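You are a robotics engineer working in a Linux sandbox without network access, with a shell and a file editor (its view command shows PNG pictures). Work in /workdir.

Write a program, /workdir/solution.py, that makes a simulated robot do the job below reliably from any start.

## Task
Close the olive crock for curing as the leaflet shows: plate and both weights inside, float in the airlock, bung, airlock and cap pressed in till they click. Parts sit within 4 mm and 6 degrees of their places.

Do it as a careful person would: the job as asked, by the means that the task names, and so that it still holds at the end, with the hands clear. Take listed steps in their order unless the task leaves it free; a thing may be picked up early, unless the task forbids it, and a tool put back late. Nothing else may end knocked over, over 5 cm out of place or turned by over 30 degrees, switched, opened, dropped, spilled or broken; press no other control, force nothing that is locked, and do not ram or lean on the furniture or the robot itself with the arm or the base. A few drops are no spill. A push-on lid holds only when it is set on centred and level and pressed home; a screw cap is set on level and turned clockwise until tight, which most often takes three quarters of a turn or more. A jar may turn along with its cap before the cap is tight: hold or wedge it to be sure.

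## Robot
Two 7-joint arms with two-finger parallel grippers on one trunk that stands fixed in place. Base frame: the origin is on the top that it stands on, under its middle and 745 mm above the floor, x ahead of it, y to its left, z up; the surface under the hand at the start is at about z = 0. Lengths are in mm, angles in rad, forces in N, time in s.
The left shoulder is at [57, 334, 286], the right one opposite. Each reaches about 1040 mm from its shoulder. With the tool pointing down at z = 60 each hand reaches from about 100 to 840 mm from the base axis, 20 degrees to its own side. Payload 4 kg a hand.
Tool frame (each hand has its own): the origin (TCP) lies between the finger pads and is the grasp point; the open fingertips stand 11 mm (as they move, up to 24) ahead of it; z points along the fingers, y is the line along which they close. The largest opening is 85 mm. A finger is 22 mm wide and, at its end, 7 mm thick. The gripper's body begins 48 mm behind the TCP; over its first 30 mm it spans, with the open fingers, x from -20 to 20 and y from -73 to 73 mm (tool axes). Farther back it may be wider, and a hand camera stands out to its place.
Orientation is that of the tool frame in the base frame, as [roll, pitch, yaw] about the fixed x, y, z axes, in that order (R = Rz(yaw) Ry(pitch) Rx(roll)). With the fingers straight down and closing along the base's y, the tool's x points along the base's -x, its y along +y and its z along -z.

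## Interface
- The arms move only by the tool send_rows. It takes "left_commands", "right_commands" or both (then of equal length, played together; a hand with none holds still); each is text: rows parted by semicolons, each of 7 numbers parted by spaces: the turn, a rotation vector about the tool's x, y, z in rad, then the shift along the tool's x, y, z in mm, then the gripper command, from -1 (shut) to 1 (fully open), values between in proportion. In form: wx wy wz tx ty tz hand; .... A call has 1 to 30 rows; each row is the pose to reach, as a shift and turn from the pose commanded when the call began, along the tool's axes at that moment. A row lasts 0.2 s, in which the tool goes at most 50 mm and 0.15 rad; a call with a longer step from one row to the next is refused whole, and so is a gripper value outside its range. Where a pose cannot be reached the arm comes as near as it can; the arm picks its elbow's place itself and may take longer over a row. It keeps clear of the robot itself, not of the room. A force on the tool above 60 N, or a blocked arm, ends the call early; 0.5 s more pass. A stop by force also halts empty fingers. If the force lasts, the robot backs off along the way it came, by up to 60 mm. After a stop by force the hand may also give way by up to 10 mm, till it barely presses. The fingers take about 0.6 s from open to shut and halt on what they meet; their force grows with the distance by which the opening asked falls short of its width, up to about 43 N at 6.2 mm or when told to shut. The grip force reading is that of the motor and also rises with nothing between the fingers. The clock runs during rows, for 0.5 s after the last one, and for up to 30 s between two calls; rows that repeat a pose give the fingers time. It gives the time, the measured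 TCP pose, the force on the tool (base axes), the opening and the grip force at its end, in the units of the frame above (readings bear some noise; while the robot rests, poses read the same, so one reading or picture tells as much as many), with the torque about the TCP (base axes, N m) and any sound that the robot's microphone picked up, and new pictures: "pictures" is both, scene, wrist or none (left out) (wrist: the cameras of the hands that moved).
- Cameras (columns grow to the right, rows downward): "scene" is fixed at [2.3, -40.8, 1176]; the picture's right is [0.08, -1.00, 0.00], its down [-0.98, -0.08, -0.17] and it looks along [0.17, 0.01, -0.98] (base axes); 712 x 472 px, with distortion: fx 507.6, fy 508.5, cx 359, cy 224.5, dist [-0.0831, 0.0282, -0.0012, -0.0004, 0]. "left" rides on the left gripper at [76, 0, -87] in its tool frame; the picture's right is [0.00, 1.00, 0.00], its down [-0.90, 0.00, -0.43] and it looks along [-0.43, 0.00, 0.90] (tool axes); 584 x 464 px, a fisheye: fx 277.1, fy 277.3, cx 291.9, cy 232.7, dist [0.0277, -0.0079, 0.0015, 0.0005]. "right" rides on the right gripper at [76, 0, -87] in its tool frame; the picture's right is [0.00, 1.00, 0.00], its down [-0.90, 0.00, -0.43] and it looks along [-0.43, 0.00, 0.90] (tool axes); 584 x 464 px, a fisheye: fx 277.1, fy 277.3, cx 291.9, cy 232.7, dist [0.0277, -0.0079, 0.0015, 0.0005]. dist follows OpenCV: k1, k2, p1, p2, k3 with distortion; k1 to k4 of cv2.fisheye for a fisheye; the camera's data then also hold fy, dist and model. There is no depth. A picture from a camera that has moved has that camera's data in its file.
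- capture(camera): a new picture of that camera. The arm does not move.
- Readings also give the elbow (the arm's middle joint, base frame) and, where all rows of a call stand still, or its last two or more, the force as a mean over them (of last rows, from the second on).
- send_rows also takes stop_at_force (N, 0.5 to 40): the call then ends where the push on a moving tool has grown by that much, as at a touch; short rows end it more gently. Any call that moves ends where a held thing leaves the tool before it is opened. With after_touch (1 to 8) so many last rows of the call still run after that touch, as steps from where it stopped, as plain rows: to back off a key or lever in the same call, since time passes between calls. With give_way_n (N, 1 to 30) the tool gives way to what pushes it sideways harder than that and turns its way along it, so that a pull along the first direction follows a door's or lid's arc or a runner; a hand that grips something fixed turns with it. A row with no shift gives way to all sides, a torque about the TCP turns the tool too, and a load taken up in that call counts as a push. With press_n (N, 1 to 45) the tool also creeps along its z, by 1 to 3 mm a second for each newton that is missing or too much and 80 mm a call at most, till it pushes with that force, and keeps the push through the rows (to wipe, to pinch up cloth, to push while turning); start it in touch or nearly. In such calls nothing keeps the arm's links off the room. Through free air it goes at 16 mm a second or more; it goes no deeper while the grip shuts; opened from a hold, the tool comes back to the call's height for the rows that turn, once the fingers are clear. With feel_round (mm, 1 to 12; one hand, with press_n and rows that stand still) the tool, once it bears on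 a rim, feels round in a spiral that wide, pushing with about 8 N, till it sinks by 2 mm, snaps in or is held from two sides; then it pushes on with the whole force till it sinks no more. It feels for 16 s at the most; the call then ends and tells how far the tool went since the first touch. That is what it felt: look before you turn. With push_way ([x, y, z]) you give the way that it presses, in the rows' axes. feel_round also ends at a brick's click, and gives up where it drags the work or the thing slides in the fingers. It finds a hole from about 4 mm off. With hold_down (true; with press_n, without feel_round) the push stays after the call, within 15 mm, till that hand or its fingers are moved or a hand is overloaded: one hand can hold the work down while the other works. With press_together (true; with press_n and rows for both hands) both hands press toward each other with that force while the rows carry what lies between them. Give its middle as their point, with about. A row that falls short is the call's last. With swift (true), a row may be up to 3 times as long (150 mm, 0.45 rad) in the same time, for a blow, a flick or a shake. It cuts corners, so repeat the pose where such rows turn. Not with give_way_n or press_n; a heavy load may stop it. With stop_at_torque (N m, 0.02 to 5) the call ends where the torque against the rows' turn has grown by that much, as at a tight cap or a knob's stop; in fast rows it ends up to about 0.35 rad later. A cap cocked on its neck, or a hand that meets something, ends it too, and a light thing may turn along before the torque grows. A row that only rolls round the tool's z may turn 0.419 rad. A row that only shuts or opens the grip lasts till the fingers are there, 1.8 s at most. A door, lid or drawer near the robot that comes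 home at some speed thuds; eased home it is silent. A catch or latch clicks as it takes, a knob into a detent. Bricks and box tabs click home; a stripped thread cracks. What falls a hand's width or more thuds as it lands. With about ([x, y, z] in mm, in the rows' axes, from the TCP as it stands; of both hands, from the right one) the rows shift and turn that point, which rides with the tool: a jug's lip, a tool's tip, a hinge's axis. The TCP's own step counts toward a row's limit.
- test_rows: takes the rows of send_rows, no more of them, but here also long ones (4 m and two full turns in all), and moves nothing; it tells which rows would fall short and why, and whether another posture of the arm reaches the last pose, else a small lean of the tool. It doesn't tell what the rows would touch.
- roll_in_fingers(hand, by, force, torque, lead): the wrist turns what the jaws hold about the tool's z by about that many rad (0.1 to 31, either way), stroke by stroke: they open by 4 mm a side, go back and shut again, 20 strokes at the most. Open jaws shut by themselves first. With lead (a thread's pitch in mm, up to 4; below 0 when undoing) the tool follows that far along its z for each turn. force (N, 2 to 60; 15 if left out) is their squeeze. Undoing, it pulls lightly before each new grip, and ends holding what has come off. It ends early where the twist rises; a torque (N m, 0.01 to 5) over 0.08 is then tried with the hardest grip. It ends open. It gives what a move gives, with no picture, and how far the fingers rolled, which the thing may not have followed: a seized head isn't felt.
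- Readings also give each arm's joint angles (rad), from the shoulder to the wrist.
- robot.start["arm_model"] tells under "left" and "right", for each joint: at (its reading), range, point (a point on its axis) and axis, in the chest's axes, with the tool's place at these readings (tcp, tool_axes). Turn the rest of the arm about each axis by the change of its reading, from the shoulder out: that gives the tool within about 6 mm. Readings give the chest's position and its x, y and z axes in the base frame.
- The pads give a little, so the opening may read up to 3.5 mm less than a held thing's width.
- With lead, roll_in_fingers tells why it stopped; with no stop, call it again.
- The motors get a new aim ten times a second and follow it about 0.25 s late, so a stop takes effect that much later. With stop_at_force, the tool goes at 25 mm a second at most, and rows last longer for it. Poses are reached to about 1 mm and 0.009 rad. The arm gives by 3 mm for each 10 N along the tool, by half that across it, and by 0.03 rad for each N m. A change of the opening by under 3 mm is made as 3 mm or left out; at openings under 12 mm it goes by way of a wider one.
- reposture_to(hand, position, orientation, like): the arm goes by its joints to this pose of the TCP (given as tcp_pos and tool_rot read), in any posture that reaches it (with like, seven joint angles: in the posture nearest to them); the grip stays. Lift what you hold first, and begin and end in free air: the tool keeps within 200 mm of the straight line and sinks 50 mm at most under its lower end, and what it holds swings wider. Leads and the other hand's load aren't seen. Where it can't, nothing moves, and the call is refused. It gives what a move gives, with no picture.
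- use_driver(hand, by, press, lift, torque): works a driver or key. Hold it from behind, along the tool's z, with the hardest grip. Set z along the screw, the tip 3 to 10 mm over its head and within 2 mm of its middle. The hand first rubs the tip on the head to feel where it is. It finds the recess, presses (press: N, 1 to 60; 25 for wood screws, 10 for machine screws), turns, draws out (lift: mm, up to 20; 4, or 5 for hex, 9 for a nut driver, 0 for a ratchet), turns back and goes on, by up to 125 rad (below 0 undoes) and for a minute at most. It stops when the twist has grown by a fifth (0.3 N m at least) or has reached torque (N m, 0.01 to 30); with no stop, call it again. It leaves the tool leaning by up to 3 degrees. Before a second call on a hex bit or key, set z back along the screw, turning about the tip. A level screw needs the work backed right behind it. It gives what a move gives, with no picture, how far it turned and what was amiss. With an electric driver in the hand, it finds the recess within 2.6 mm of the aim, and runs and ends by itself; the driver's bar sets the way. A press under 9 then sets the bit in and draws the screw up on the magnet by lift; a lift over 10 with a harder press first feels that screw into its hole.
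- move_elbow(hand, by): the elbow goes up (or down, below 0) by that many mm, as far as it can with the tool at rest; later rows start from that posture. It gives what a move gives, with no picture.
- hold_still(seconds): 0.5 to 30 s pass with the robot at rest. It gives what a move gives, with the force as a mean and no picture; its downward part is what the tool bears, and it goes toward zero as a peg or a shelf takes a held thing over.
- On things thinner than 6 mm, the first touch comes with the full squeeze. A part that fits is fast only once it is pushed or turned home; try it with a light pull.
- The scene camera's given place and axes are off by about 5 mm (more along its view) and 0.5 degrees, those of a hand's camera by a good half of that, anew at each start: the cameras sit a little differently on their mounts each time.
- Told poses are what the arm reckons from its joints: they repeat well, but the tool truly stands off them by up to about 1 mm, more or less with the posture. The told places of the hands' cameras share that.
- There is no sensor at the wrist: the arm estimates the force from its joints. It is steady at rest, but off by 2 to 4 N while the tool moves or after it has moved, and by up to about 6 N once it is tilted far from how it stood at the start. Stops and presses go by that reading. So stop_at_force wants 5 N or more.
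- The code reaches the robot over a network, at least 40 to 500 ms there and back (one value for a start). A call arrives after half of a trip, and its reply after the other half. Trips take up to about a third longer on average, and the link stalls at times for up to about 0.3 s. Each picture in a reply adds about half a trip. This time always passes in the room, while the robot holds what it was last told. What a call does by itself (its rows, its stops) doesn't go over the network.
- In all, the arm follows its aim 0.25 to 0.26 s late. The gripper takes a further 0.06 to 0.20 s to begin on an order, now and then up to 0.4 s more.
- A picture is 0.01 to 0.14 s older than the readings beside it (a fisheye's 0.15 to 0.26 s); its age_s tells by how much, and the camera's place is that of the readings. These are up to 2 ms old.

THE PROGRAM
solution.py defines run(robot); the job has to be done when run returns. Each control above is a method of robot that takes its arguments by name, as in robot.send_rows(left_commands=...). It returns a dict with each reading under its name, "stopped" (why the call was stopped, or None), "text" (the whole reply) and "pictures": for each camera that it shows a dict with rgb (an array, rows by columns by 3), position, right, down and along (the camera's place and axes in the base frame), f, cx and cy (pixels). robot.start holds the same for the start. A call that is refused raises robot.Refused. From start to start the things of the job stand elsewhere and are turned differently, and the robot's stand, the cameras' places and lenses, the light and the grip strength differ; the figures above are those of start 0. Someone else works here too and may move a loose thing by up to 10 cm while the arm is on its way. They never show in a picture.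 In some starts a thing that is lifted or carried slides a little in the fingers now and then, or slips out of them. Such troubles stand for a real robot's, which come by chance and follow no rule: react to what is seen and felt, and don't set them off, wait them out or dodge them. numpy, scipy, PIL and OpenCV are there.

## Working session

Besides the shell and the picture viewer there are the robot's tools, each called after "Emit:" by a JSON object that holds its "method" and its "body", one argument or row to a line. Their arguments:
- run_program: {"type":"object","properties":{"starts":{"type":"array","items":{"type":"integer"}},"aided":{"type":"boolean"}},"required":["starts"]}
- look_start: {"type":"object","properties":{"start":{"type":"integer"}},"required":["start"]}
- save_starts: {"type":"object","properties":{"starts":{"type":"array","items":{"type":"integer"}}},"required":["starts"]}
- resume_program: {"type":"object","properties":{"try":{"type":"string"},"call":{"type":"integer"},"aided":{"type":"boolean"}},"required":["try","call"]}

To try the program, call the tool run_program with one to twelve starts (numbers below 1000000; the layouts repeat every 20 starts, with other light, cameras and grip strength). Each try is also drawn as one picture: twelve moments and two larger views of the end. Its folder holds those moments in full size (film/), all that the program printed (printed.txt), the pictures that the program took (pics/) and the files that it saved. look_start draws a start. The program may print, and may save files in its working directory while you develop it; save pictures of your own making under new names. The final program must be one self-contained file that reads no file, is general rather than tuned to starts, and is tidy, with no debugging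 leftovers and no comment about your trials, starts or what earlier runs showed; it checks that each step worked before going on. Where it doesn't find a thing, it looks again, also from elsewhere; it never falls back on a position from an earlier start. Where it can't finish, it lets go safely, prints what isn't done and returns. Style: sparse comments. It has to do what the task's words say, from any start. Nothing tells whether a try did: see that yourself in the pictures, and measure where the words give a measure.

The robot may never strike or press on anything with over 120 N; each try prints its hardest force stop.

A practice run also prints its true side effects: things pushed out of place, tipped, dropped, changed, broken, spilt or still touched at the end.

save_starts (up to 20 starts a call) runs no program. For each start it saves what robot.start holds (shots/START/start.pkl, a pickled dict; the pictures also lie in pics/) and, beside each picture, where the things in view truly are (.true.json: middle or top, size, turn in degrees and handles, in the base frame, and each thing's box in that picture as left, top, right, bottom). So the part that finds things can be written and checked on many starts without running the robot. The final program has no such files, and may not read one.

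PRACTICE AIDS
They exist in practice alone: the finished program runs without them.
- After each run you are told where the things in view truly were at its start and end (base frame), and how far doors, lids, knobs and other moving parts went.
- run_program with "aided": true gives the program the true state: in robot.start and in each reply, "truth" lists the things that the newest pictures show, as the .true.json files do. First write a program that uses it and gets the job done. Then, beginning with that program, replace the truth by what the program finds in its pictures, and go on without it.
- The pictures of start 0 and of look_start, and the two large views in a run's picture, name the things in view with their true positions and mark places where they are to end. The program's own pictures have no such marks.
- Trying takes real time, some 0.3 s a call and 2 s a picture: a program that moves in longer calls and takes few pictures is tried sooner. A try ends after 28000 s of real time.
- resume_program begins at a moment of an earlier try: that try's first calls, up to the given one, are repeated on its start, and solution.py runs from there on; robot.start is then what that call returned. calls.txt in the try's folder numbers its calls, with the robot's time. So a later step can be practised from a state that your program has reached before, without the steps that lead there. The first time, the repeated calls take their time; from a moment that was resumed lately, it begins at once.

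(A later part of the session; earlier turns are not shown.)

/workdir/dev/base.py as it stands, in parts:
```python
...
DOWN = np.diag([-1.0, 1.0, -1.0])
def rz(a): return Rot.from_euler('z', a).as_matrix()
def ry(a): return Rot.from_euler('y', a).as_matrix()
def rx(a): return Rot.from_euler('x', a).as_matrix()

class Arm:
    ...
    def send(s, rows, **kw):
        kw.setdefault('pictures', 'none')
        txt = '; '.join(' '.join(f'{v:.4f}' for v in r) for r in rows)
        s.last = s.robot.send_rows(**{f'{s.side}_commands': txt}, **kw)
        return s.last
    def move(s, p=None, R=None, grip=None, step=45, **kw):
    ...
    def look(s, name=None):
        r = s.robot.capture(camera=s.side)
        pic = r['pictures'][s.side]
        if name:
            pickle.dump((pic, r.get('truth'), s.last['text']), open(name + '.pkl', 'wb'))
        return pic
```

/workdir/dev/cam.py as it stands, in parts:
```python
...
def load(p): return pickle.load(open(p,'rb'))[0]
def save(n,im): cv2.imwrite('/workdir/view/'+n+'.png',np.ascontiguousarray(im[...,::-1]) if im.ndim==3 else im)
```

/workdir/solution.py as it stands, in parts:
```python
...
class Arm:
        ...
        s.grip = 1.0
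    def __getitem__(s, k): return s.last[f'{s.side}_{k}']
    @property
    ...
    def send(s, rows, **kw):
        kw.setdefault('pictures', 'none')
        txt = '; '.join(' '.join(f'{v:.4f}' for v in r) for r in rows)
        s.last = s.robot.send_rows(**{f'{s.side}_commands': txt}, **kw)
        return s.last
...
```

View /workdir/view/leaf.png

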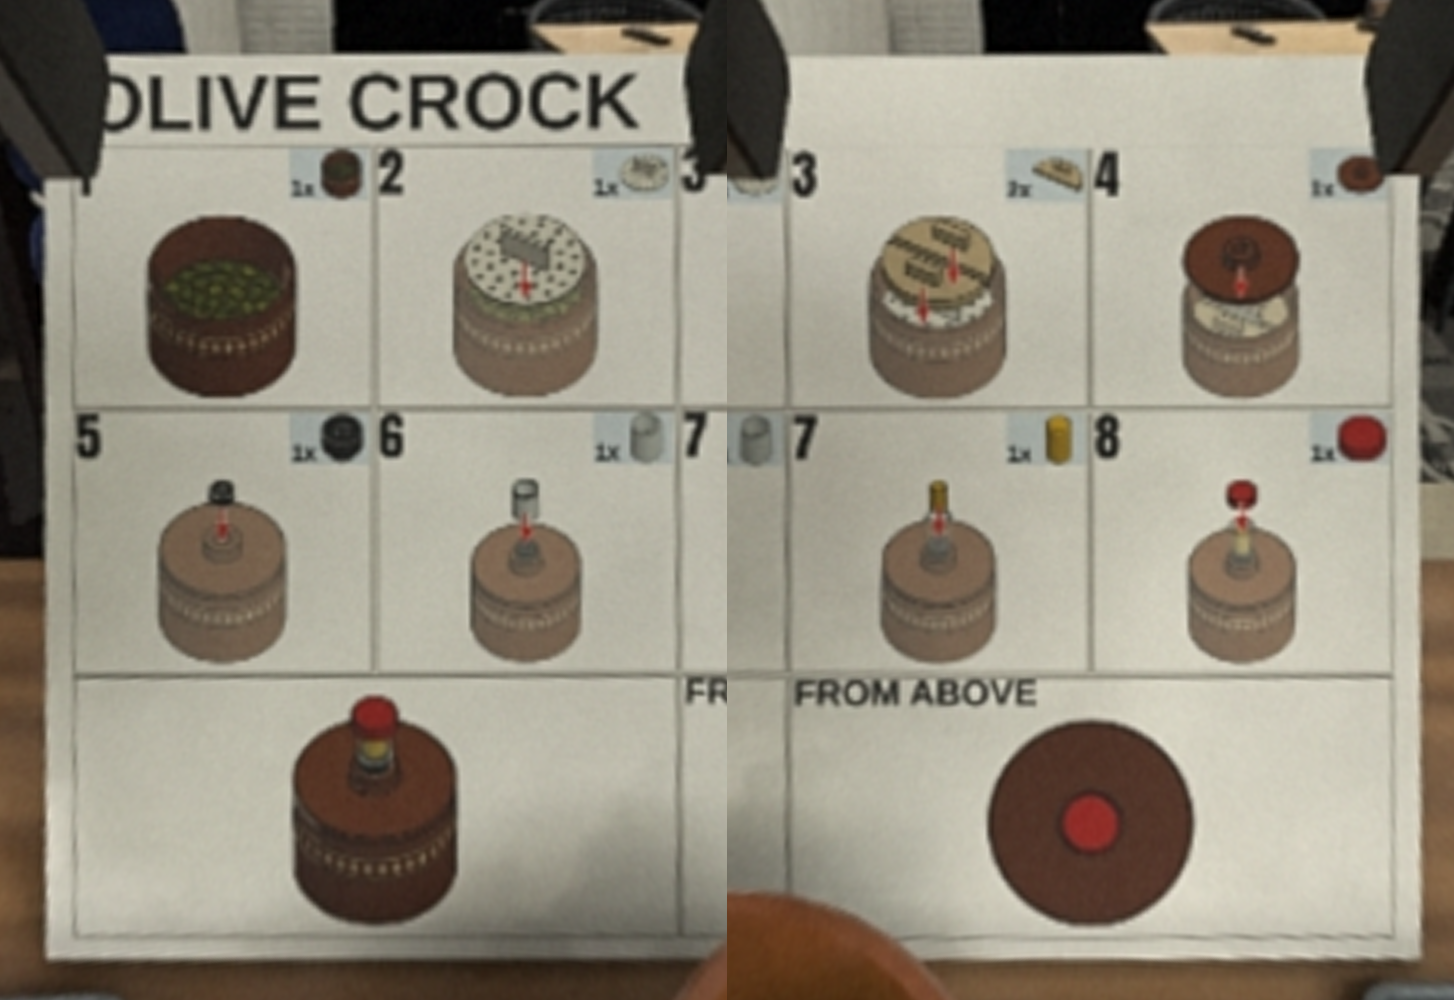

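View /workdir/view/parts.png

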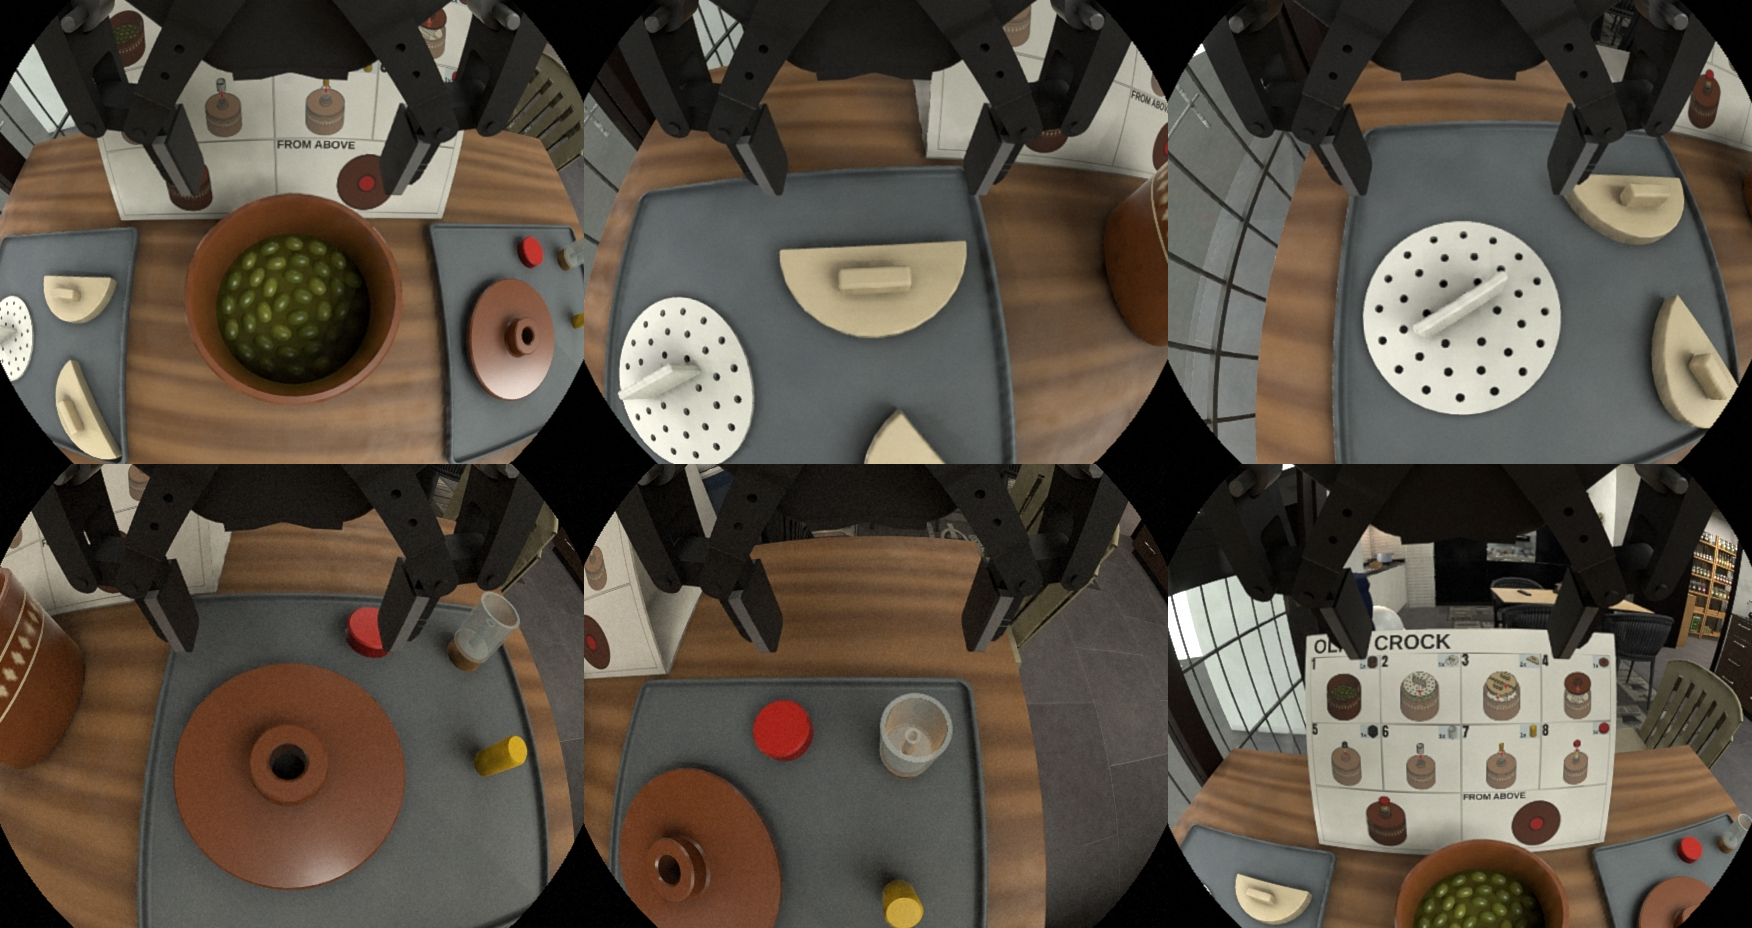

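```bash
cd /workdir; python3 - <<'E'
import pickle
for s in range(20):
    d=pickle.load(open(f'shots/{s}/start.pkl','rb'))
    print(s,d['left_elbow'],d['left_joint angles'],d['right_elbow'],d['right_joint angles'],d['left_tool_rot'][2], d['pictures']['left']['f'], d['pictures']['left']['rgb'].shape[:2],d['pictures']['left']['model'])
E
cat > dev/e2.py <<'E'
def brief(a, tag=''):
    print(tag, a['tcp_pos'], a['tool_rot'], 'F', a['contact_force'], 'gap', a['finger_gap'], a['grasp_force'], 'elb', a['elbow'], a['joint angles'], a.last['stopped'], [l for l in a.last['text'].split('\n') if 'hardest' in l or 'sound' in l])
def run(robot):
    L, R = Arm(robot, 'left'), Arm(robot, 'right')
    T = {t['name']: np.array(t['centre']) for t in robot.start['truth']}
    L.last = robot.move_elbow(hand='left', by=300); print(L.last['text'])
    R.last = robot.move_elbow(hand='right', by=300); brief(R)
    for p in [[400,380,250],[370,521,250],[370,521,120],[370,521,250],[400,109,250],[330,250,300]]:
        L.move(p, DOWN); brief(L)
    # left camera looks along -y
    Rl = np.array([[0,0,1.],[1,0,0],[0,-1,0]]).T
    Rl[:,1] = np.cross(Rl[:,2], Rl[:,0])
    Rl = rx(0.45) @ Rl
    L.move([330,120,300], rz(-np.pi/2)@ry(-1.15)@DOWN); brief(L)
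    def show(name, z, gap, show_y):
        c = T[name]
        R.move([c[0], c[1], 200], DOWN, grip=gap/42.5-1); R.move([c[0], c[1], z+20]); R.move([c[0], c[1], z]); brief(R, name)
        R.send([[0,0,0,0,0,0,-1]]*2); R.grip=-1; brief(R, 'shut')
        R.move([c[0], c[1], z+40], step=15); R.look(name[-4:].strip()+'_held')
        R.move([c[0], c[1], 250]); 
        for dz, n in [(0,'a'),(50,'b')]:
            R.move([330, show_y, 300+dz], rz(np.pi/2*0)@DOWN); L.look(name[-4:].strip()+'_'+n)
        R.move([330, show_y, 300], rz(-np.pi/2)@DOWN); L.look(name[-4:].strip()+'_c'); brief(R)
        R.move([c[0], c[1], 250], DOWN); R.move([c[0], c[1], z+30]);  R.move([c[0], c[1], z+1], step=10)
        R.send([[0,0,0,0,0,0,gap/42.5-1]]*2); R.grip=gap/42.5-1
        R.move([c[0], c[1], 200])
    show('crock lid', 48, 70, -30)
    show('airlock cap', 32, 65, -20)
    show('airlock float', 55, 45, -20)
    show('rubber bung', 37, 55, -20)
    show('airlock body', 70, 60, -20)
E
cat dev/base.py dev/e2.py > solution.py
```

```text
0 [208.9, 461.1, 656.8] [-0.665, 0.504, -1.491, 1.646, 0.504, 1.468, 2.267] [159.1, -370.0, 693.0] [-0.316, 0.267, -0.874, 1.569, 0.208, 1.4, 2.566] -3.14 277.1 (464, 584) fisheye
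1 [162.0, 377.0, 691.0] [-0.358, 0.281, -0.902, 1.662, 0.227, 1.309, 2.559] [211.0, -343.9, 678.0] [-0.045, 0.379, -0.705, 1.592, 0.253, 1.265, 2.438] -3.141 277.1 (464, 584) fisheye
2 [303.0, 191.1, 599.8] [0.538, 0.731, -0.199, 0.778, 0.131, 1.642, 2.464] [183.1, -318.7, 687.9] [0.143, 0.286, 0.731, 1.658, -0.199, 1.274, -2.515] -3.141 277.1 (464, 584) fisheye
3 [151.0, 351.1, 695.9] [-0.15, 0.234, -0.667, 1.513, 0.145, 1.445, 2.621] [203.1, -332.0, 681.1] [0.033, 0.356, -0.628, 1.491, 0.211, 1.363, 2.468] -3.141 277.1 (464, 584) fisheye
4 [297.0, 152.9, 585.1] [0.658, 0.78, 0.012, 0.686, -0.009, 1.677, 2.492] [271.0, -249.9, 641.1] [0.401, 0.553, 1.103, 1.389, -0.49, 1.492, -2.464] -3.141 277.1 (464, 584) fisheye
5 [205.1, 354.9, 680.1] [-0.122, 0.367, -0.757, 1.639, 0.262, 1.241, 2.454] [260.1, -424.0, 644.0] [-0.4, 0.565, -1.094, 1.433, 0.501, 1.442, 2.45] -3.142 277.1 (464, 584) fisheye
6 [216.0, 253.2, 669.2] [0.492, 0.429, -0.208, 1.087, 0.086, 1.632, 2.468] [222.0, -332.9, 674.1] [0.026, 0.386, 0.705, 1.545, -0.257, 1.304, -2.431] 3.14 277.1 (464, 584) fisheye
7 [244.1, 144.0, 614.9] [0.81, 0.67, -0.003, 1.079, 0.002, 1.393, 2.328] [280.0, -353.2, 644.1] [-0.073, 0.545, 0.688, 1.326, -0.34, 1.388, -2.393] 3.142 277.1 (464, 584) fisheye
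8 [269.0, 457.0, 628.0] [-0.508, 0.634, -1.267, 1.491, 0.606, 1.457, 2.372] [241.1, -412.3, 656.2] [-0.384, 0.506, -0.993, 1.436, 0.422, 1.424, 2.529] 3.141 277.1 (464, 584) fisheye
9 [124.0, 354.9, 701.1] [-0.271, 0.171, -0.654, 1.71, 0.108, 1.295, 2.733] [117.1, -325.9, 703.1] [0.182, 0.141, -0.499, 1.539, 0.068, 1.477, 2.461] -3.141 277.1 (464, 584) fisheye
10 [226.0, 162.8, 634.8] [0.808, 0.592, 0.14, 0.808, -0.08, 1.747, 2.435] [161.0, -295.0, 693.0] [0.41, 0.244, 0.974, 1.545, -0.202, 1.459, -2.569] 3.142 277.1 (464, 584) fisheye
11 [210.9, 388.9, 674.0] [-0.326, 0.407, -0.801, 1.408, 0.288, 1.449, 2.676] [215.1, -321.9, 676.9] [0.094, 0.387, -0.607, 1.454, 0.222, 1.37, 2.431] 3.138 277.1 (464, 584) fisheye
12 [241.9, 463.0, 640.9] [-0.585, 0.578, -1.288, 1.48, 0.555, 1.494, 2.445] [139.1, -298.8, 698.2] [0.445, 0.208, -0.295, 1.417, 0.059, 1.525, 2.405] 3.14 277.1 (464, 584) fisheye
13 [292.1, 152.9, 589.1] [0.67, 0.766, 0.059, 0.744, -0.042, 1.632, 2.513] [100.1, -340.0, 705.0] [-0.084, 0.089, 0.525, 1.597, -0.045, 1.47, -2.532] -3.141 277.1 (464, 584) fisheye
14 [191.0, 339.0, 686.2] [-0.021, 0.326, -0.654, 1.496, 0.199, 1.388, 2.499] [197.1, -353.1, 682.9] [-0.115, 0.347, -0.764, 1.55, 0.244, 1.342, 2.464] 3.141 277.1 (464, 584) fisheye
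15 [314.9, 198.9, 594.0] [0.494, 0.752, -0.326, 0.845, 0.222, 1.571, 2.405] [143.1, -308.9, 698.1] [0.333, 0.194, 0.909, 1.543, -0.152, 1.482, -2.56] 3.141 277.1 (464, 584) fisheye
16 [239.0, 225.0, 651.9] [0.56, 0.518, -0.248, 0.948, 0.124, 1.688, 2.381] [133.7, -533.9, 646.0] [1.876, -0.555, 1.098, 1.763, 0.489, 1.644, 2.332] 3.14 277.1 (464, 584) fisheye
17 [264.9, 488.0, 618.1] [-0.618, 0.677, -1.325, 1.384, 0.653, 1.564, 2.498] [126.0, -315.1, 701.0] [0.312, 0.166, -0.393, 1.471, 0.063, 1.517, 2.436] -3.142 277.1 (464, 584) fisheye
18 [161.2, 338.0, 694.1] [-0.021, 0.25, -0.539, 1.539, 0.129, 1.389, 2.615] [179.1, -362.9, 688.1] [-0.208, 0.307, -0.808, 1.58, 0.227, 1.351, 2.517] 3.141 277.1 (464, 584) fisheye
19 [194.1, 388.2, 680.8] [-0.363, 0.363, -0.712, 1.569, 0.243, 1.302, 2.758] [135.0, -300.0, 699.2] [0.452, 0.197, -0.269, 1.485, 0.052, 1.466, 2.421] 3.141 277.1 (464, 584) fisheye
```

Emit:
{"method": "run_program", "body": {
  "starts": [0],
  "aided": true
}}

```text
start 0: the program ran to its end; ended at 180 s after 99 calls; force stops 0; side effects: none; picture: runs/004_start0/film.png
truly, at the start (base frame, mm): olive crock middle [397.0, 109.0, 58.0], turned 21.0 degrees; pressing plate middle [321.0, 521.0, 24.0], turned -57.0 degrees; half-moon weight middle [255.0, 353.0, 22.0], turned 36.0 degrees; half-moon weight middle [394.0, 380.0, 22.0], turned 93.0 degrees; crock lid middle [344.0, -156.0, 22.0], turned -90.0 degrees; airlock float middle [340.0, -306.0, 25.0], turned -90.0 degrees; rubber bung middle [104.0, -129.0, 14.0], turned -127.0 degrees; airlock body middle [437.0, -311.0, 38.0], turned -90.0 degrees; airlock cap middle [453.0, -224.0, 13.0], turned -90.0 degrees; olive crock leaflet middle [605.0, 127.0, 133.0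], turned -90.0 degrees; airlock tray middle [353.0, -211.0, 11.0], turned -90.0 degrees; weights tray middle [344.0, 450.0, 6.0], turned -87.0 degrees
truly, at the end (base frame, mm): olive crock middle [397.0, 109.0, 58.0], turned 21.0 degrees; pressing plate middle [321.0, 521.0, 24.0], turned -57.0 degrees; half-moon weight middle [255.0, 353.0, 22.0], turned 36.0 degrees; half-moon weight middle [394.0, 380.0, 22.0], turned 93.0 degrees; crock lid middle [345.0, -156.0, 22.0], turned -95.0 degrees; airlock float middle [341.0, -306.0, 25.0], turned -110.0 degrees; rubber bung middle [104.0, -129.0, 14.0], turned -127.0 degrees; airlock body middle [437.0, -311.0, 38.0], turned -91.0 degrees; airlock cap middle [453.0, -225.0, 13.0], turned -90.0 degrees; airlock tray middle [353.0, -211.0, 11.0], turned -90.0 degrees; olive crock leaflet middle [605.0, 127.0, 133.0], turned -90.0 degrees; weights tray middle [344.0, 450.0, 6.0], turned -87.0 degrees
truly, parts that move: balcony door left sash slides from 0 (shut) to 600 (open) mm: 0 at the start, 0 to 0 on the way, 0 at the end
, 1.974, 0.405, 0.541, 2.496] None ['hardest press of base, trunk or arm so far: 50 N']
shut [453.0, -224.5, 32.5] [-3.141, -0.004, 3.135] F [-0.1, -1.3, 0.0] gap 43.7 43.1 elb [326.8, -327.2, 611.2] [0.031, 0.693, -0.325, 1.974, 0.405, 0.541, 2.496] None ['hardest press of base, trunk or arm so far: 50 N']
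 [330.4, -19.7, 299.3] [-3.142, 0.0, 1.573] F [0.8, -2.3, 1.2] gap 43.7 42.9 elb [160.9, -272.0, 689.9] [0.572, 0.284, -0.37, 1.569, 0.106, 1.307, 0.616] None ['hardest press of base, trunk or arm so far: 50 N']
airlock float [340.1, -306.4, 54.9] [3.14, -0.003, 3.138] F [0.1, -0.2, 1.3] gap 45.2 0.0 elb [250.0, -361.9, 660.0] [-0.136, 0.478, -0.278, 2.365, 0.382, 0.34, 2.663] None ['hardest press of base, trunk or arm so far: 50 N']
shut [340.1, -305.9, 55.2] [3.141, -0.001, 3.138] F [-0.4, -1.6, 1.4] gap 21.6 42.7 elb [248.9, -361.1, 660.0] [-0.134, 0.476, -0.278, 2.365, 0.384, 0.34, 2.66] None ['hardest press of base, trunk or arm so far: 50 N']
 [329.2, -19.9, 299.1] [-3.14, 0.0, 1.569] F [-2.2, -1.0, 1.3] gap 20.3 42.4 elb [167.8, -277.1, 688.9] [0.503, 0.297, -0.469, 1.567, 0.136, 1.311, 0.579] None ['hardest press of base, trunk or arm so far: 50 N']
rubber bung [104.5, -126.1, 81.8] [-3.136, 0.0, 3.14] F [0.6, -0.2, 1.5] gap 55.1 0.0 elb [-104.1, -144.1, 626.0] [-0.901, -0.614, -1.77, 2.532, -0.979, 0.745, 3.061] None ['hardest press of base, trunk or arm so far: 50 N']
shut [104.3, -126.1, 81.9] [-3.136, 0.0, 3.141] F [0.6, -0.4, 1.7] gap 0.0 34.7 elb [-104.1, -144.1, 626.0] [-0.901, -0.614, -1.768, 2.532, -0.979, 0.745, 3.063] None ['hardest press of base, trunk or arm so far: 50 N']
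 [330.3, -20.0, 299.1] [-3.142, 0.004, 1.569] F [0.6, -0.5, 1.7] gap 0.0 34.9 elb [18.0, -28.1, 576.1] [-1.468, -0.794, -1.426, 1.552, -0.785, 1.688, 1.555] None ['hardest press of base, trunk or arm so far: 50 N']
airlock body [437.0, -311.5, 70.1] [3.141, -0.004, 3.142] F [-0.3, -0.7, 0.4] gap 60.3 0.0 elb [287.1, -442.8, 622.0] [-0.435, 0.654, -0.686, 2.04, 0.66, 0.681, 2.457] None ['hardest press of base, trunk or arm so far: 50 N']
shut [437.1, -311.7, 70.4] [3.141, -0.002, 3.142] F [-0.2, -1.0, 0.7] gap 35.9 42.9 elb [286.1, -443.0, 622.0] [-0.435, 0.654, -0.686, 2.04, 0.66, 0.681, 2.457] None ['hardest press of base, trunk or arm so far: 50 N']
 [330.6, -19.6, 299.0] [-3.14, -0.003, 1.569] F [-0.2, -0.6, 1.1] gap 35.9 43.1 elb [181.9, -286.2, 686.0] [0.396, 0.321, -0.616, 1.564, 0.185, 1.314, 0.534] None ['hardest press of base, trunk or arm so far: 50 N']
```

```bash
cd /workdir; cut -c1-260 runs/004_start0/printed.txt | head -32;  python3 - <<'E'
import sys; sys.path.insert(0,'dev')
from cam import *
rows=[]
for n in ['lid','cap','loat','body']:
    rows.append(np.hstack([load(f'runs/004_start0/{n}_{k}.pkl')['rgb'][::-1,::-1][100:400,100:484] for k in ['held','a','b','c']]))
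save('held',np.vstack(rows))
E
```

```text
clock: 3.6
left_tcp_pos: [404.8, 217.4, 317.9]
left_tool_rot: [3.14, -0.002, -3.14]
left_contact_force: [0.5, 1.2, 0.2]
left_moment: [-0.26, 0.07, -0.2]
left_finger_gap: 85.3
left_grasp_force: 0.1
left_joint angles: [0.239, 0.141, -0.086, 1.67, 0.012, 1.332, 2.813]
left_elbow: [119.0, 321.0, 702.1]
left hand out of reach, approached as far as the arm can: row 1
right_tcp_pos: [416.1, -196.3, 331.7]
right_tool_rot: [3.141, 0.002, 3.14]
right_contact_force: [0.0, 0.2, -0.1]
right_moment: [-0.01, -0.02, 0.01]
right_finger_gap: 85.3
right_grasp_force: 0.0
right_joint angles: [-0.318, 0.267, -0.873, 1.569, 0.208, 1.4, 2.566]
right_elbow: [159.1, -370.0, 693.0]
chest position: [-0.1, 0.0, 285.7]
chest axes: [[1.0, 0.0, 0.0], [0.0, 1.0, 0.0], [0.0, 0.0, 1.0]]
 [416.1, -196.2, 331.8] [3.141, 0.002, -3.142] F [-0.1, 0.2, -0.6] gap 85.3 0.0 elb [143.1, -342.2, 698.2] [-0.068, 0.208, -0.527, 1.576, 0.105, 1.386, 2.674] None []
 [400.2, 380.1, 250.5] [-3.14, -0.002, -3.14] F [1.2, -0.5, 1.0] gap 85.3 0.0 elb [118.0, 409.8, 695.0] [-0.866, 0.248, -0.871, 1.864, 0.209, 1.126, 3.058] None []
 [369.5, 521.1, 249.6] [-3.14, 0.0, -3.14] F [1.3, -0.5, -0.1] gap 85.3 0.1 elb [67.9, 551.1, 644.1] [-1.485, 0.569, -1.412, 1.806, 0.586, 1.286, 3.058] None []
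 [370.3, 520.5, 119.8] [-3.14, -0.002, -3.14] F [1.0, 0.5, 0.8] gap 85.3 0.0 elb [113.8, 638.1, 567.9] [-1.365, 0.852, -1.323, 2.025, 0.956, 1.1, 2.728] None []
 [369.6, 520.6, 250.3] [3.136, 0.005, 3.136] F [0.3, 0.6, 1.6] gap 85.3 0.1 elb [69.2, 608.2, 600.9] [-1.494, 0.738, -1.618, 1.812, 0.752, 1.421, 2.873] None []
 [400.8, 109.2, 250.7] [-3.141, 0.0, 3.14] F [1.0, -0.7, 0.3] gap 85.3 0.0 elb [278.9, 388.0, 640.0] [-0.215, 0.583, -1.244, 1.681, 0.572, 1.302, 2.002] None []
 [329.7, 249.9, 299.5] [-3.14, 0.002, 3.142] F [0.8, -1.8, 1.0] gap 85.3 0.2 elb [123.9, 479.9, 673.9] [-1.087, 0.41, -1.794, 1.902, 0.41, 1.351, 2.323] None []
 [330.6, 153.3, 298.2] [-2.848, 0.754, 2.292] F [-0.3, 0.6, 1.8] gap 85.3 0.0 elb [196.1, 671.1, 491.9] [-1.15, 1.072, -2.185, 2.302, 0.871, 0.829, 2.747] stopped in row 11 (left hand): the arm was blocked; the commanded pose is now the measured one ['hardest 
crock lid [344.1, -156.0, 47.4] [3.14, 0.0, -3.142] F [-0.2, -0.9, 0.8] gap 69.9 0.1 elb [277.9, -274.0, 640.9] [0.276, 0.571, -0.363, 2.211, 0.475, 0.433, 2.119] None ['hardest press of base, trunk or arm so far: 50 N']
shut [344.5, -155.7, 47.8] [3.14, 0.004, -3.142] F [-0.4, -0.1, 1.3] gap 43.9 42.4 elb [277.9, -274.0, 640.9] [0.276, 0.569, -0.363, 2.211, 0.476, 0.431, 2.119] None ['hardest press of base, trunk or arm so far: 50 N']
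 [329.7, -30.6, 301.1] [-3.138, 0.002, 1.576] F [0.9, -0.9, -3.5] gap 43.9 43.0 elb [158.0, -280.0, 691.9] [0.524, 0.271, -0.407, 1.587, 0.108, 1.311, 0.63] None ['hardest press of base, trunk or arm so far: 50 N']
airlock cap [452.9, -224.4, 32.2] [-3.141, -0.006, 3.135] F [-0.1, -1.2, 0.0] gap 65.3 0.1 elb [328.0, -327.1, 611.2] [0.031, 0.695, -0.325, 1.974, 0.405, 0.541, 2.496] None ['hardest press of base, trunk or arm so far: 50 N']
```

View /workdir/view/held.png

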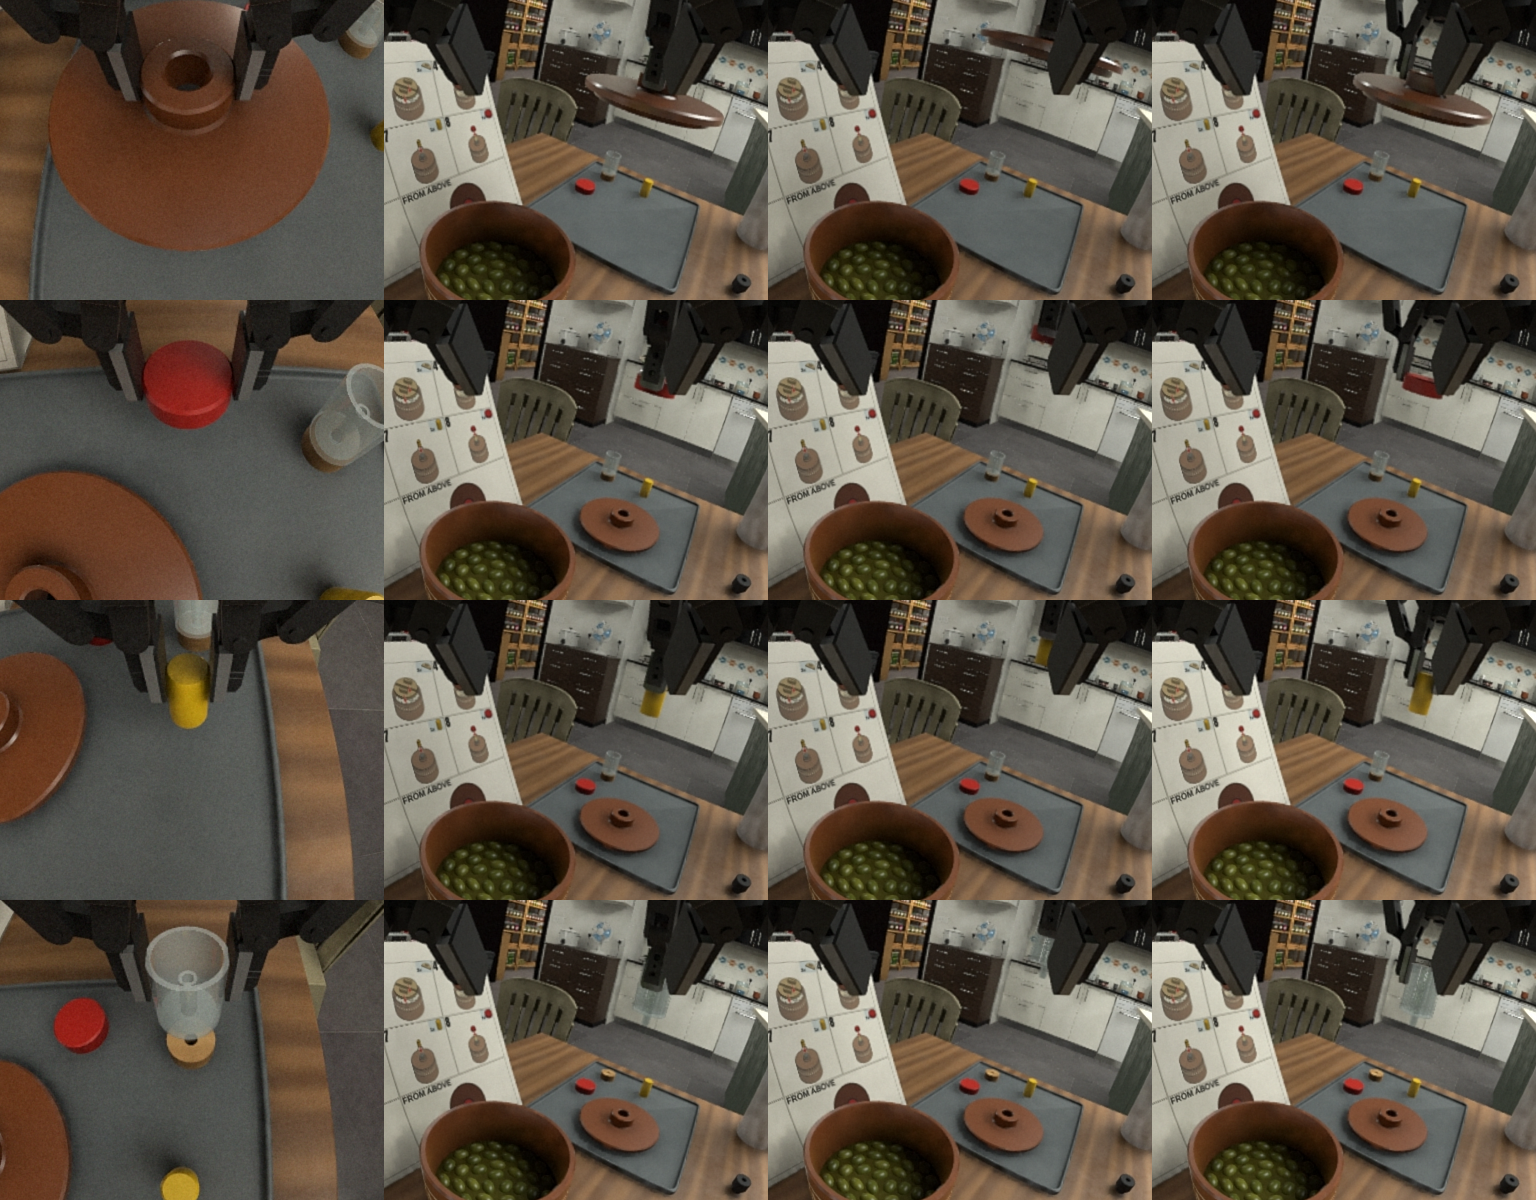

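```bash
cd /workdir; cat > dev/base.py <<'E'
import numpy as np, cv2, pickle
from scipy.spatial.transform import Rotation as Rot
from scipy.optimize import least_squares

DOWN = np.diag([-1.0, 1.0, -1.0])
UP = np.array([0, 0, 1.0])
def rz(a): return Rot.from_euler('z', a).as_matrix()
def ry(a): return Rot.from_euler('y', a).as_matrix()
def rx(a): return Rot.from_euler('x', a).as_matrix()
def tool(yaw, lean=0.0): return rz(yaw) @ DOWN @ ry(lean)

class Arm:
    def __init__(s, robot, side):
        s.robot, s.side, s.grip, s.last = robot, side, 1.0, robot.start
        s.grip = s['finger_gap'] / 42.5 - 1 if s['grasp_force'] < 10 else -1
        s.grip = min(s.grip, 1)
        s.model = robot.start.get('arm_model', {}).get(side) or pickle.load(open('/workdir/shots/0/start.pkl','rb'))['arm_model'][side]
        s.chest = np.array(robot.start['chest position'])
        s.shoulder = np.array(s.model['point'][0]) * [1, 1, 0] + s.chest
    def __getitem__(s, k): return s.last[f'{s.side}_{k}']
    @property
    def p(s): return np.array(s['tcp_pos'], float)
    @property
    def R(s): return Rot.from_euler('xyz', s['tool_rot']).as_matrix()
    def fk(s, q):
        m = s.model; R = np.eye(3); t = np.zeros(3); pts = []
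        for a, p, d in zip(m['axis'], m['point'], np.asarray(q) - m['at']):
            p = np.array(p); pts.append(R @ p + t + s.chest)
            J = Rot.from_rotvec(np.array(a) * d).as_matrix()
            t = t + R @ (p - J @ p); R = R @ J
        return R @ m['tcp'] + t + s.chest, R @ np.array(m['tool_axes']).T, pts
    def bearing(s, p): return np.arctan2(p[1] - s.shoulder[1], p[0] - s.shoulder[0])
    def ik(s, p, R):
        wrist = np.array(p) - 309 * R[:, 2]
        b = s.bearing(wrist); sg = 1 if s.side == 'left' else -1
        a = (np.arctan2(R[1, 1], R[0, 1]) - np.pi / 2 - b) % (2 * np.pi)
        q0 = np.array([-sg * b, 0.4, 0, 1.7, 0, 1.0, sg * (np.pi - a)])
        def res(q):
            pp, RR, _ = s.fk(q)
            return np.r_[pp - p, 200 * Rot.from_matrix(RR.T @ R).as_rotvec(), 3 * q[2]]
        lo, hi = np.array(s.model['range']).T
        o = least_squares(res, np.clip(q0, lo + .01, hi - .01), bounds=(lo, hi))
        return o.x, np.linalg.norm(o.fun[:6])
    def reposture(s, p, R):
        q, e = s.ik(p, R)
        s.last = s.robot.reposture_to(hand=s.side, position=list(map(float, p)), orientation=Rot.from_matrix(R).as_euler('xyz').tolist(), like=q.tolist())
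        return q, e
    def send(s, rows, **kw):
        kw.setdefault('pictures', 'none')
        txt = '; '.join(' '.join(f'{v:.4f}' for v in r) for r in rows)
        s.last = s.robot.send_rows(**{f'{s.side}_commands': txt}, **kw)
        return s.last
    def move(s, p=None, R=None, grip=None, step=45, **kw):
        p = s.p if p is None else np.array(p, float)
        R = s.R if R is None else R
        if grip is not None: s.grip = grip
        while True:
            d = s.R.T @ (p - s.p); w = Rot.from_matrix(s.R.T @ R).as_rotvec()
            n = max(1, int(np.ceil(max(np.linalg.norm(d) / step, np.linalg.norm(w) / 0.14))))
            rows = [[*(w * i / n), *(d * i / n), s.grip] for i in range(1, min(n, 29) + 1)]
            r = s.send(rows + rows[-1:], **kw)
            if n <= 29 or r['stopped']: return r
    def settle(s, p, R):
        for _ in range(3):
            s.move(p, R)
            if np.linalg.norm(s.p - p) < 0.3: break
    def fingers(s, gap):
        s.grip = gap / 42.5 - 1
        return s.send([[0, 0, 0, 0, 0, 0, s.grip]] * 2)
    def look(s, name=None):
        r = s.robot.capture(camera=s.side)
        pic = r['pictures'][s.side]
        s.truth = r.get('truth')
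        if name:
            pickle.dump((pic, r.get('truth'), s.last['text']), open(name + '.pkl', 'wb'))
        return pic
def brief(a, tag=''):
    known = ('clock', 'left', 'right', 'chest')
    print(tag, a['tcp_pos'], a['tool_rot'], 'F', a['contact_force'], 'gap', a['finger_gap'], a['grasp_force'], 'elb', a['elbow'], np.round(a['joint angles'],2).tolist(), [l for l in a.last['text'].split('\n') if not l.startswith(('clock','left_','right_','chest')) and 'joints allow' not in l])
E
cat > dev/e3.py <<'E'
def run(robot):
    L, R = Arm(robot, 'left'), Arm(robot, 'right')
    T = {t['name']: np.array(t['centre']) for t in robot.start['truth']}
    print(L.reposture([380,250,330], tool(np.pi/2))); brief(L)
    for p,y in [([400,380,250],1.57),([370,521,250],1.57),([370,521,120],1.57),([370,521,250],3.0),([400,109,250],4.0),([330,250,300],2.0),([330,250,300],1.0)]:
        L.move(p, tool(y)); brief(L)
    print(R.reposture([380,-250,330], tool(-np.pi/2))); brief(R)
    # left camera above the tool, looking along -y
    print(L.reposture([330,130,290], tool(np.pi/2, 0))); brief(L)
    Rl = rz(-np.pi/2) @ DOWN @ ry(-2.0)
    print(Rl)
    Rl = np.array([[0,0,1.],[0,0,0],[0,-1,0]]).T; Rl[:,1] = np.cross(Rl[:,2], Rl[:,0])
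    Rl = rx(-0.1) @ Rl
    print(L.ik([400,-20,240], Rl))
    print(L.reposture([400,-20,240], Rl)); brief(L)
    def show(name, z, gap, show_y):
        c = T[name]; D = tool(-np.pi/2)
        R.move([c[0], c[1], 200], D, grip=gap/42.5-1); R.move([c[0], c[1], z+20]); R.settle([c[0], c[1], z], D); brief(R, name)
        R.fingers(0)
        R.move([c[0], c[1], z+40], step=15)
        R.move([c[0], c[1], 330]); 
        for dz, n in [(0,'a'),(35,'b'),(80,'c')]:
            R.move([400, show_y, 335+dz], tool(-np.pi/2)); L.look(name[-4:].strip()+'_'+n); brief(R)
        R.move([c[0], c[1], 330], D); R.move([c[0], c[1], z+30]); R.settle([c[0], c[1], z+30], D);  R.move([c[0], c[1], z+1], step=10)
        R.fingers(gap)
        R.move([c[0], c[1], 200])
    show('crock lid', 48, 70, -120)
    show('airlock cap', 32, 65, -80)
    show('airlock float', 55, 45, -80)
    show('airlock body', 70, 60, -80)
E
cat dev/base.py dev/e3.py > solution.py
```

```text
(no output)
```

Emit:
{"method": "run_program", "body": {
  "starts": [0],
  "aided": true
}}

```text
start 0: the program crashed; ended at 33 s after 11 calls; force stops 0; side effects: none; picture: runs/005_start0/film.png
truly, at the start (base frame, mm): olive crock middle [397.0, 109.0, 58.0], turned 21.0 degrees; pressing plate middle [321.0, 521.0, 24.0], turned -57.0 degrees; half-moon weight middle [255.0, 353.0, 22.0], turned 36.0 degrees; half-moon weight middle [394.0, 380.0, 22.0], turned 93.0 degrees; crock lid middle [344.0, -156.0, 22.0], turned -90.0 degrees; airlock float middle [340.0, -306.0, 25.0], turned -90.0 degrees; rubber bung middle [104.0, -129.0, 14.0], turned -127.0 degrees; airlock body middle [437.0, -311.0, 38.0], turned -90.0 degrees; airlock cap middle [453.0, -224.0, 13.0], turned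 -90.0 degrees; olive crock leaflet middle [605.0, 127.0, 133.0], turned -90.0 degrees; airlock tray middle [353.0, -211.0, 11.0], turned -90.0 degrees; weights tray middle [344.0, 450.0, 6.0], turned -87.0 degrees
truly, at the end (base frame, mm): olive crock middle [397.0, 109.0, 58.0], turned 21.0 degrees; pressing plate middle [321.0, 521.0, 24.0], turned -57.0 degrees; half-moon weight middle [255.0, 353.0, 22.0], turned 36.0 degrees; half-moon weight middle [394.0, 380.0, 22.0], turned 93.0 degrees; crock lid middle [344.0, -156.0, 22.0], turned -90.0 degrees; airlock float middle [340.0, -306.0, 25.0], turned -90.0 degrees; rubber bung middle [104.0, -129.0, 14.0], turned -127.0 degrees; airlock body middle [437.0, -311.0, 38.0], turned -90.0 degrees; airlock cap middle [453.0, -224.0, 13.0], turned -90.0 degrees; airlock tray middle [353.0, -211.0, 11.0], turned -90.0 degrees; olive crock leaflet middle [605.0, 127.0, 133.0], turned -90.0 degrees; weights tray middle [344.0, 450.0, 6.0], turned -87.0 degrees
truly, parts that move: balcony door left sash slides from 0 (shut) to 600 (open) mm: 0 at the start, 0 to 0 on the way, 0 at the end
, 521.2, 249.9] [-3.138, 0.0, -0.142] F [0.1, 0.4, 0.0] gap 85.3 0.1 elb [150.9, 340.0, 696.9] [-0.04, 0.21, 0.62, 1.85, -0.13, 1.12, 0.85] []
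 [400.0, 108.3, 250.6] [-3.138, 0.0, 0.858] F [1.1, -1.1, 1.5] gap 85.3 0.0 elb [121.0, 188.9, 678.0] [1.22, 0.36, 0.87, 1.72, -0.3, 1.2, -1.12] []
 [329.8, 250.6, 299.5] [-3.14, -0.004, -1.143] F [0.2, -0.7, 0.2] gap 85.3 0.0 elb [51.0, 363.3, 704.9] [1.09, -0.09, 0.75, 1.95, 0.06, 1.25, 0.78] []
 [329.3, 250.0, 300.0] [-3.142, 0.004, -2.142] F [0.4, 1.3, 1.0] gap 85.3 0.1 elb [52.1, 363.9, 705.0] [1.14, -0.09, 0.79, 1.95, 0.07, 1.26, 1.77] []
(array([ 2.40564431e-01,  5.38386341e-02, -9.02356952e-21,  1.72985271e+00,
        7.90794347e-05,  1.35787705e+00,  1.33014348e+00]), np.float64(2.0027596224252415e-13))
 [379.8, -250.0, 330.4] [3.141, 0.0, 1.569] F [-0.3, -0.6, 0.8] gap 85.3 0.0 elb [84.0, -332.0, 706.0] [0.13, 0.06, -0.12, 1.73, 0.01, 1.36, 1.32] []
(array([ 6.33225388e-01,  9.48076237e-02, -7.93412257e-21,  1.81675102e+00,
       -4.35746952e-05,  1.23005403e+00,  9.37563035e-01]), np.float64(1.7570151783820575e-13))
 [330.1, 130.3, 289.7] [-3.137, -0.002, -1.574] F [-0.2, 1.1, -0.1] gap 85.3 0.0 elb [93.8, 311.0, 705.2] [0.64, 0.09, 0.01, 1.82, 0.0, 1.22, 0.94] []
[[ 9.24031599e-17  1.00000000e+00  2.01904588e-16]
 [-4.16146837e-01  2.22044605e-16 -9.09297427e-01]
 [-9.09297427e-01  0.00000000e+00  4.16146837e-01]]
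(array([-0.64956626,  1.5795094 , -1.23303425,  2.15921207, -1.28074337,
        0.37572373,  3.05433   ]), np.float64(0.29656958459731614))
Traceback (most recent call last):
  File "solution.py", line 94, in run
    print(L.reposture([400,-20,240], Rl)); brief(L)
          ~~~~~~~~~~~^^^^^^^^^^^^^^^^^^^
  File "solution.py", line 46, in reposture
    s.last = s.robot.reposture_to(hand=s.side, position=list(map(float, p)), orientation=Rot.from_matrix(R).as_euler('xyz').tolist(), like=q.tolist())
             ~~~~~~~~~~~~~~~~~~~~^^^^^^^^^^^^^^^^^^^^^^^^^^^^^^^^^^^^^^^^^^^^^^^^^^^^^^^^^^^^^^^^^^^^^^^^^^^^^^^^^^^^^^^^^^^^^^^^^^^^^^^^^^^^^^^^^^^^^
Refused: it found no way there; nothing moved
```

```bash
cd /workdir; cut -c1-250 runs/005_start0/printed.txt | head -9; cat > dev/e3.py <<'E'
def run(robot):
    L, R = Arm(robot, 'left'), Arm(robot, 'right')
    T = {t['name']: np.array(t['centre']) for t in robot.start['truth']}
    print(R.reposture([340,-400,400], tool(-np.pi+0.9))); brief(R)
    b = np.radians(-52); d = np.array([np.cos(b), np.sin(b), 0])
    Rl = tool(b + np.pi, np.pi/2)
    print(Rl)
    pl = np.array([400, -100, 400.])
    print(L.ik(pl, Rl))
    print(L.reposture([380,150,420], tool(b+np.pi))); brief(L)
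    L.move(pl, Rl); brief(L)
    def show(name, z, gap, dist):
        c = T[name]; D = tool(b + np.pi); q = pl + d * dist
        R.move([c[0], c[1]-50, 200], D, grip=gap/42.5-1); R.move([c[0], c[1], z+50]); R.settle([c[0], c[1], z], D); brief(R, name)
        R.fingers(0)
        R.move([c[0], c[1], z+40], step=15)
        R.move(q + d*100 - [0,0,200]); R.move(q + d*100 + [0,0,100]); 
        for dz, n in [(70,'a'),(105,'b'),(150,'c')]:
            R.move(q + [0,0,dz], D); L.look(name[-4:].strip()+'_'+n); brief(R)
        R.move(q + d*100 + [0,0,100]);R.move(q + d*100 - [0,0,200]);
        R.move([c[0], c[1], z+60]); R.settle([c[0], c[1], z+30], D);  R.move([c[0], c[1], z+1], step=10)
        R.fingers(gap)
        R.move([c[0], c[1], z+60]); R.move([c[0], c[1]-50, 200])
    show('crock lid', 48, 70, 95)
    show('airlock cap', 32, 65, 65)
    show('airlock float', 55, 45, 65)
    show('airlock body', 70, 60, 65)
E
cat dev/base.py dev/e3.py > solution.py
```

```text
(array([ 2.40705348e-01,  5.39801939e-02, -5.31908638e-22,  1.72945199e+00,
       -3.54526559e-05,  1.35817175e+00,  1.33006745e+00]), np.float64(2.4667558980499254e-13))
 [380.2, 250.1, 330.2] [-3.14, 0.0, -1.571] F [0.8, -0.3, -0.5] gap 85.3 0.0 elb [83.0, 332.0, 706.0] [0.17, 0.06, -0.08, 1.73, 0.0, 1.36, 1.32] []
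 [399.6, 380.2, 249.7] [-3.14, 0.0, -1.571] F [-0.5, -0.1, 1.6] gap 85.3 0.1 elb [122.2, 340.0, 702.0] [-0.08, 0.15, 0.09, 1.89, -0.02, 1.1, 1.74] []
 [369.6, 520.7, 250.1] [-3.14, -0.002, -1.571] F [-0.3, -1.1, 0.1] gap 85.3 0.0 elb [136.9, 361.0, 698.1] [-0.31, 0.19, 0.3, 1.84, -0.07, 1.12, 2.2] []
 [369.1, 521.4, 120.1] [3.136, 0.0, -1.571] F [-0.3, 0.6, 1.2] gap 85.3 0.0 elb [214.8, 396.1, 672.0] [-0.37, 0.41, 0.25, 2.06, -0.15, 0.7, 2.28] []
 [370.4, 521.2, 249.9] [-3.138, 0.0, -0.142] F [0.1, 0.4, 0.0] gap 85.3 0.1 elb [150.9, 340.0, 696.9] [-0.04, 0.21, 0.62, 1.85, -0.13, 1.12, 0.85] []
 [400.0, 108.3, 250.6] [-3.138, 0.0, 0.858] F [1.1, -1.1, 1.5] gap 85.3 0.0 elb [121.0, 188.9, 678.0] [1.22, 0.36, 0.87, 1.72, -0.3, 1.2, -1.12] []
 [329.8, 250.6, 299.5] [-3.14, -0.004, -1.143] F [0.2, -0.7, 0.2] gap 85.3 0.0 elb [51.0, 363.3, 704.9] [1.09, -0.09, 0.75, 1.95, 0.06, 1.25, 0.78] []
```

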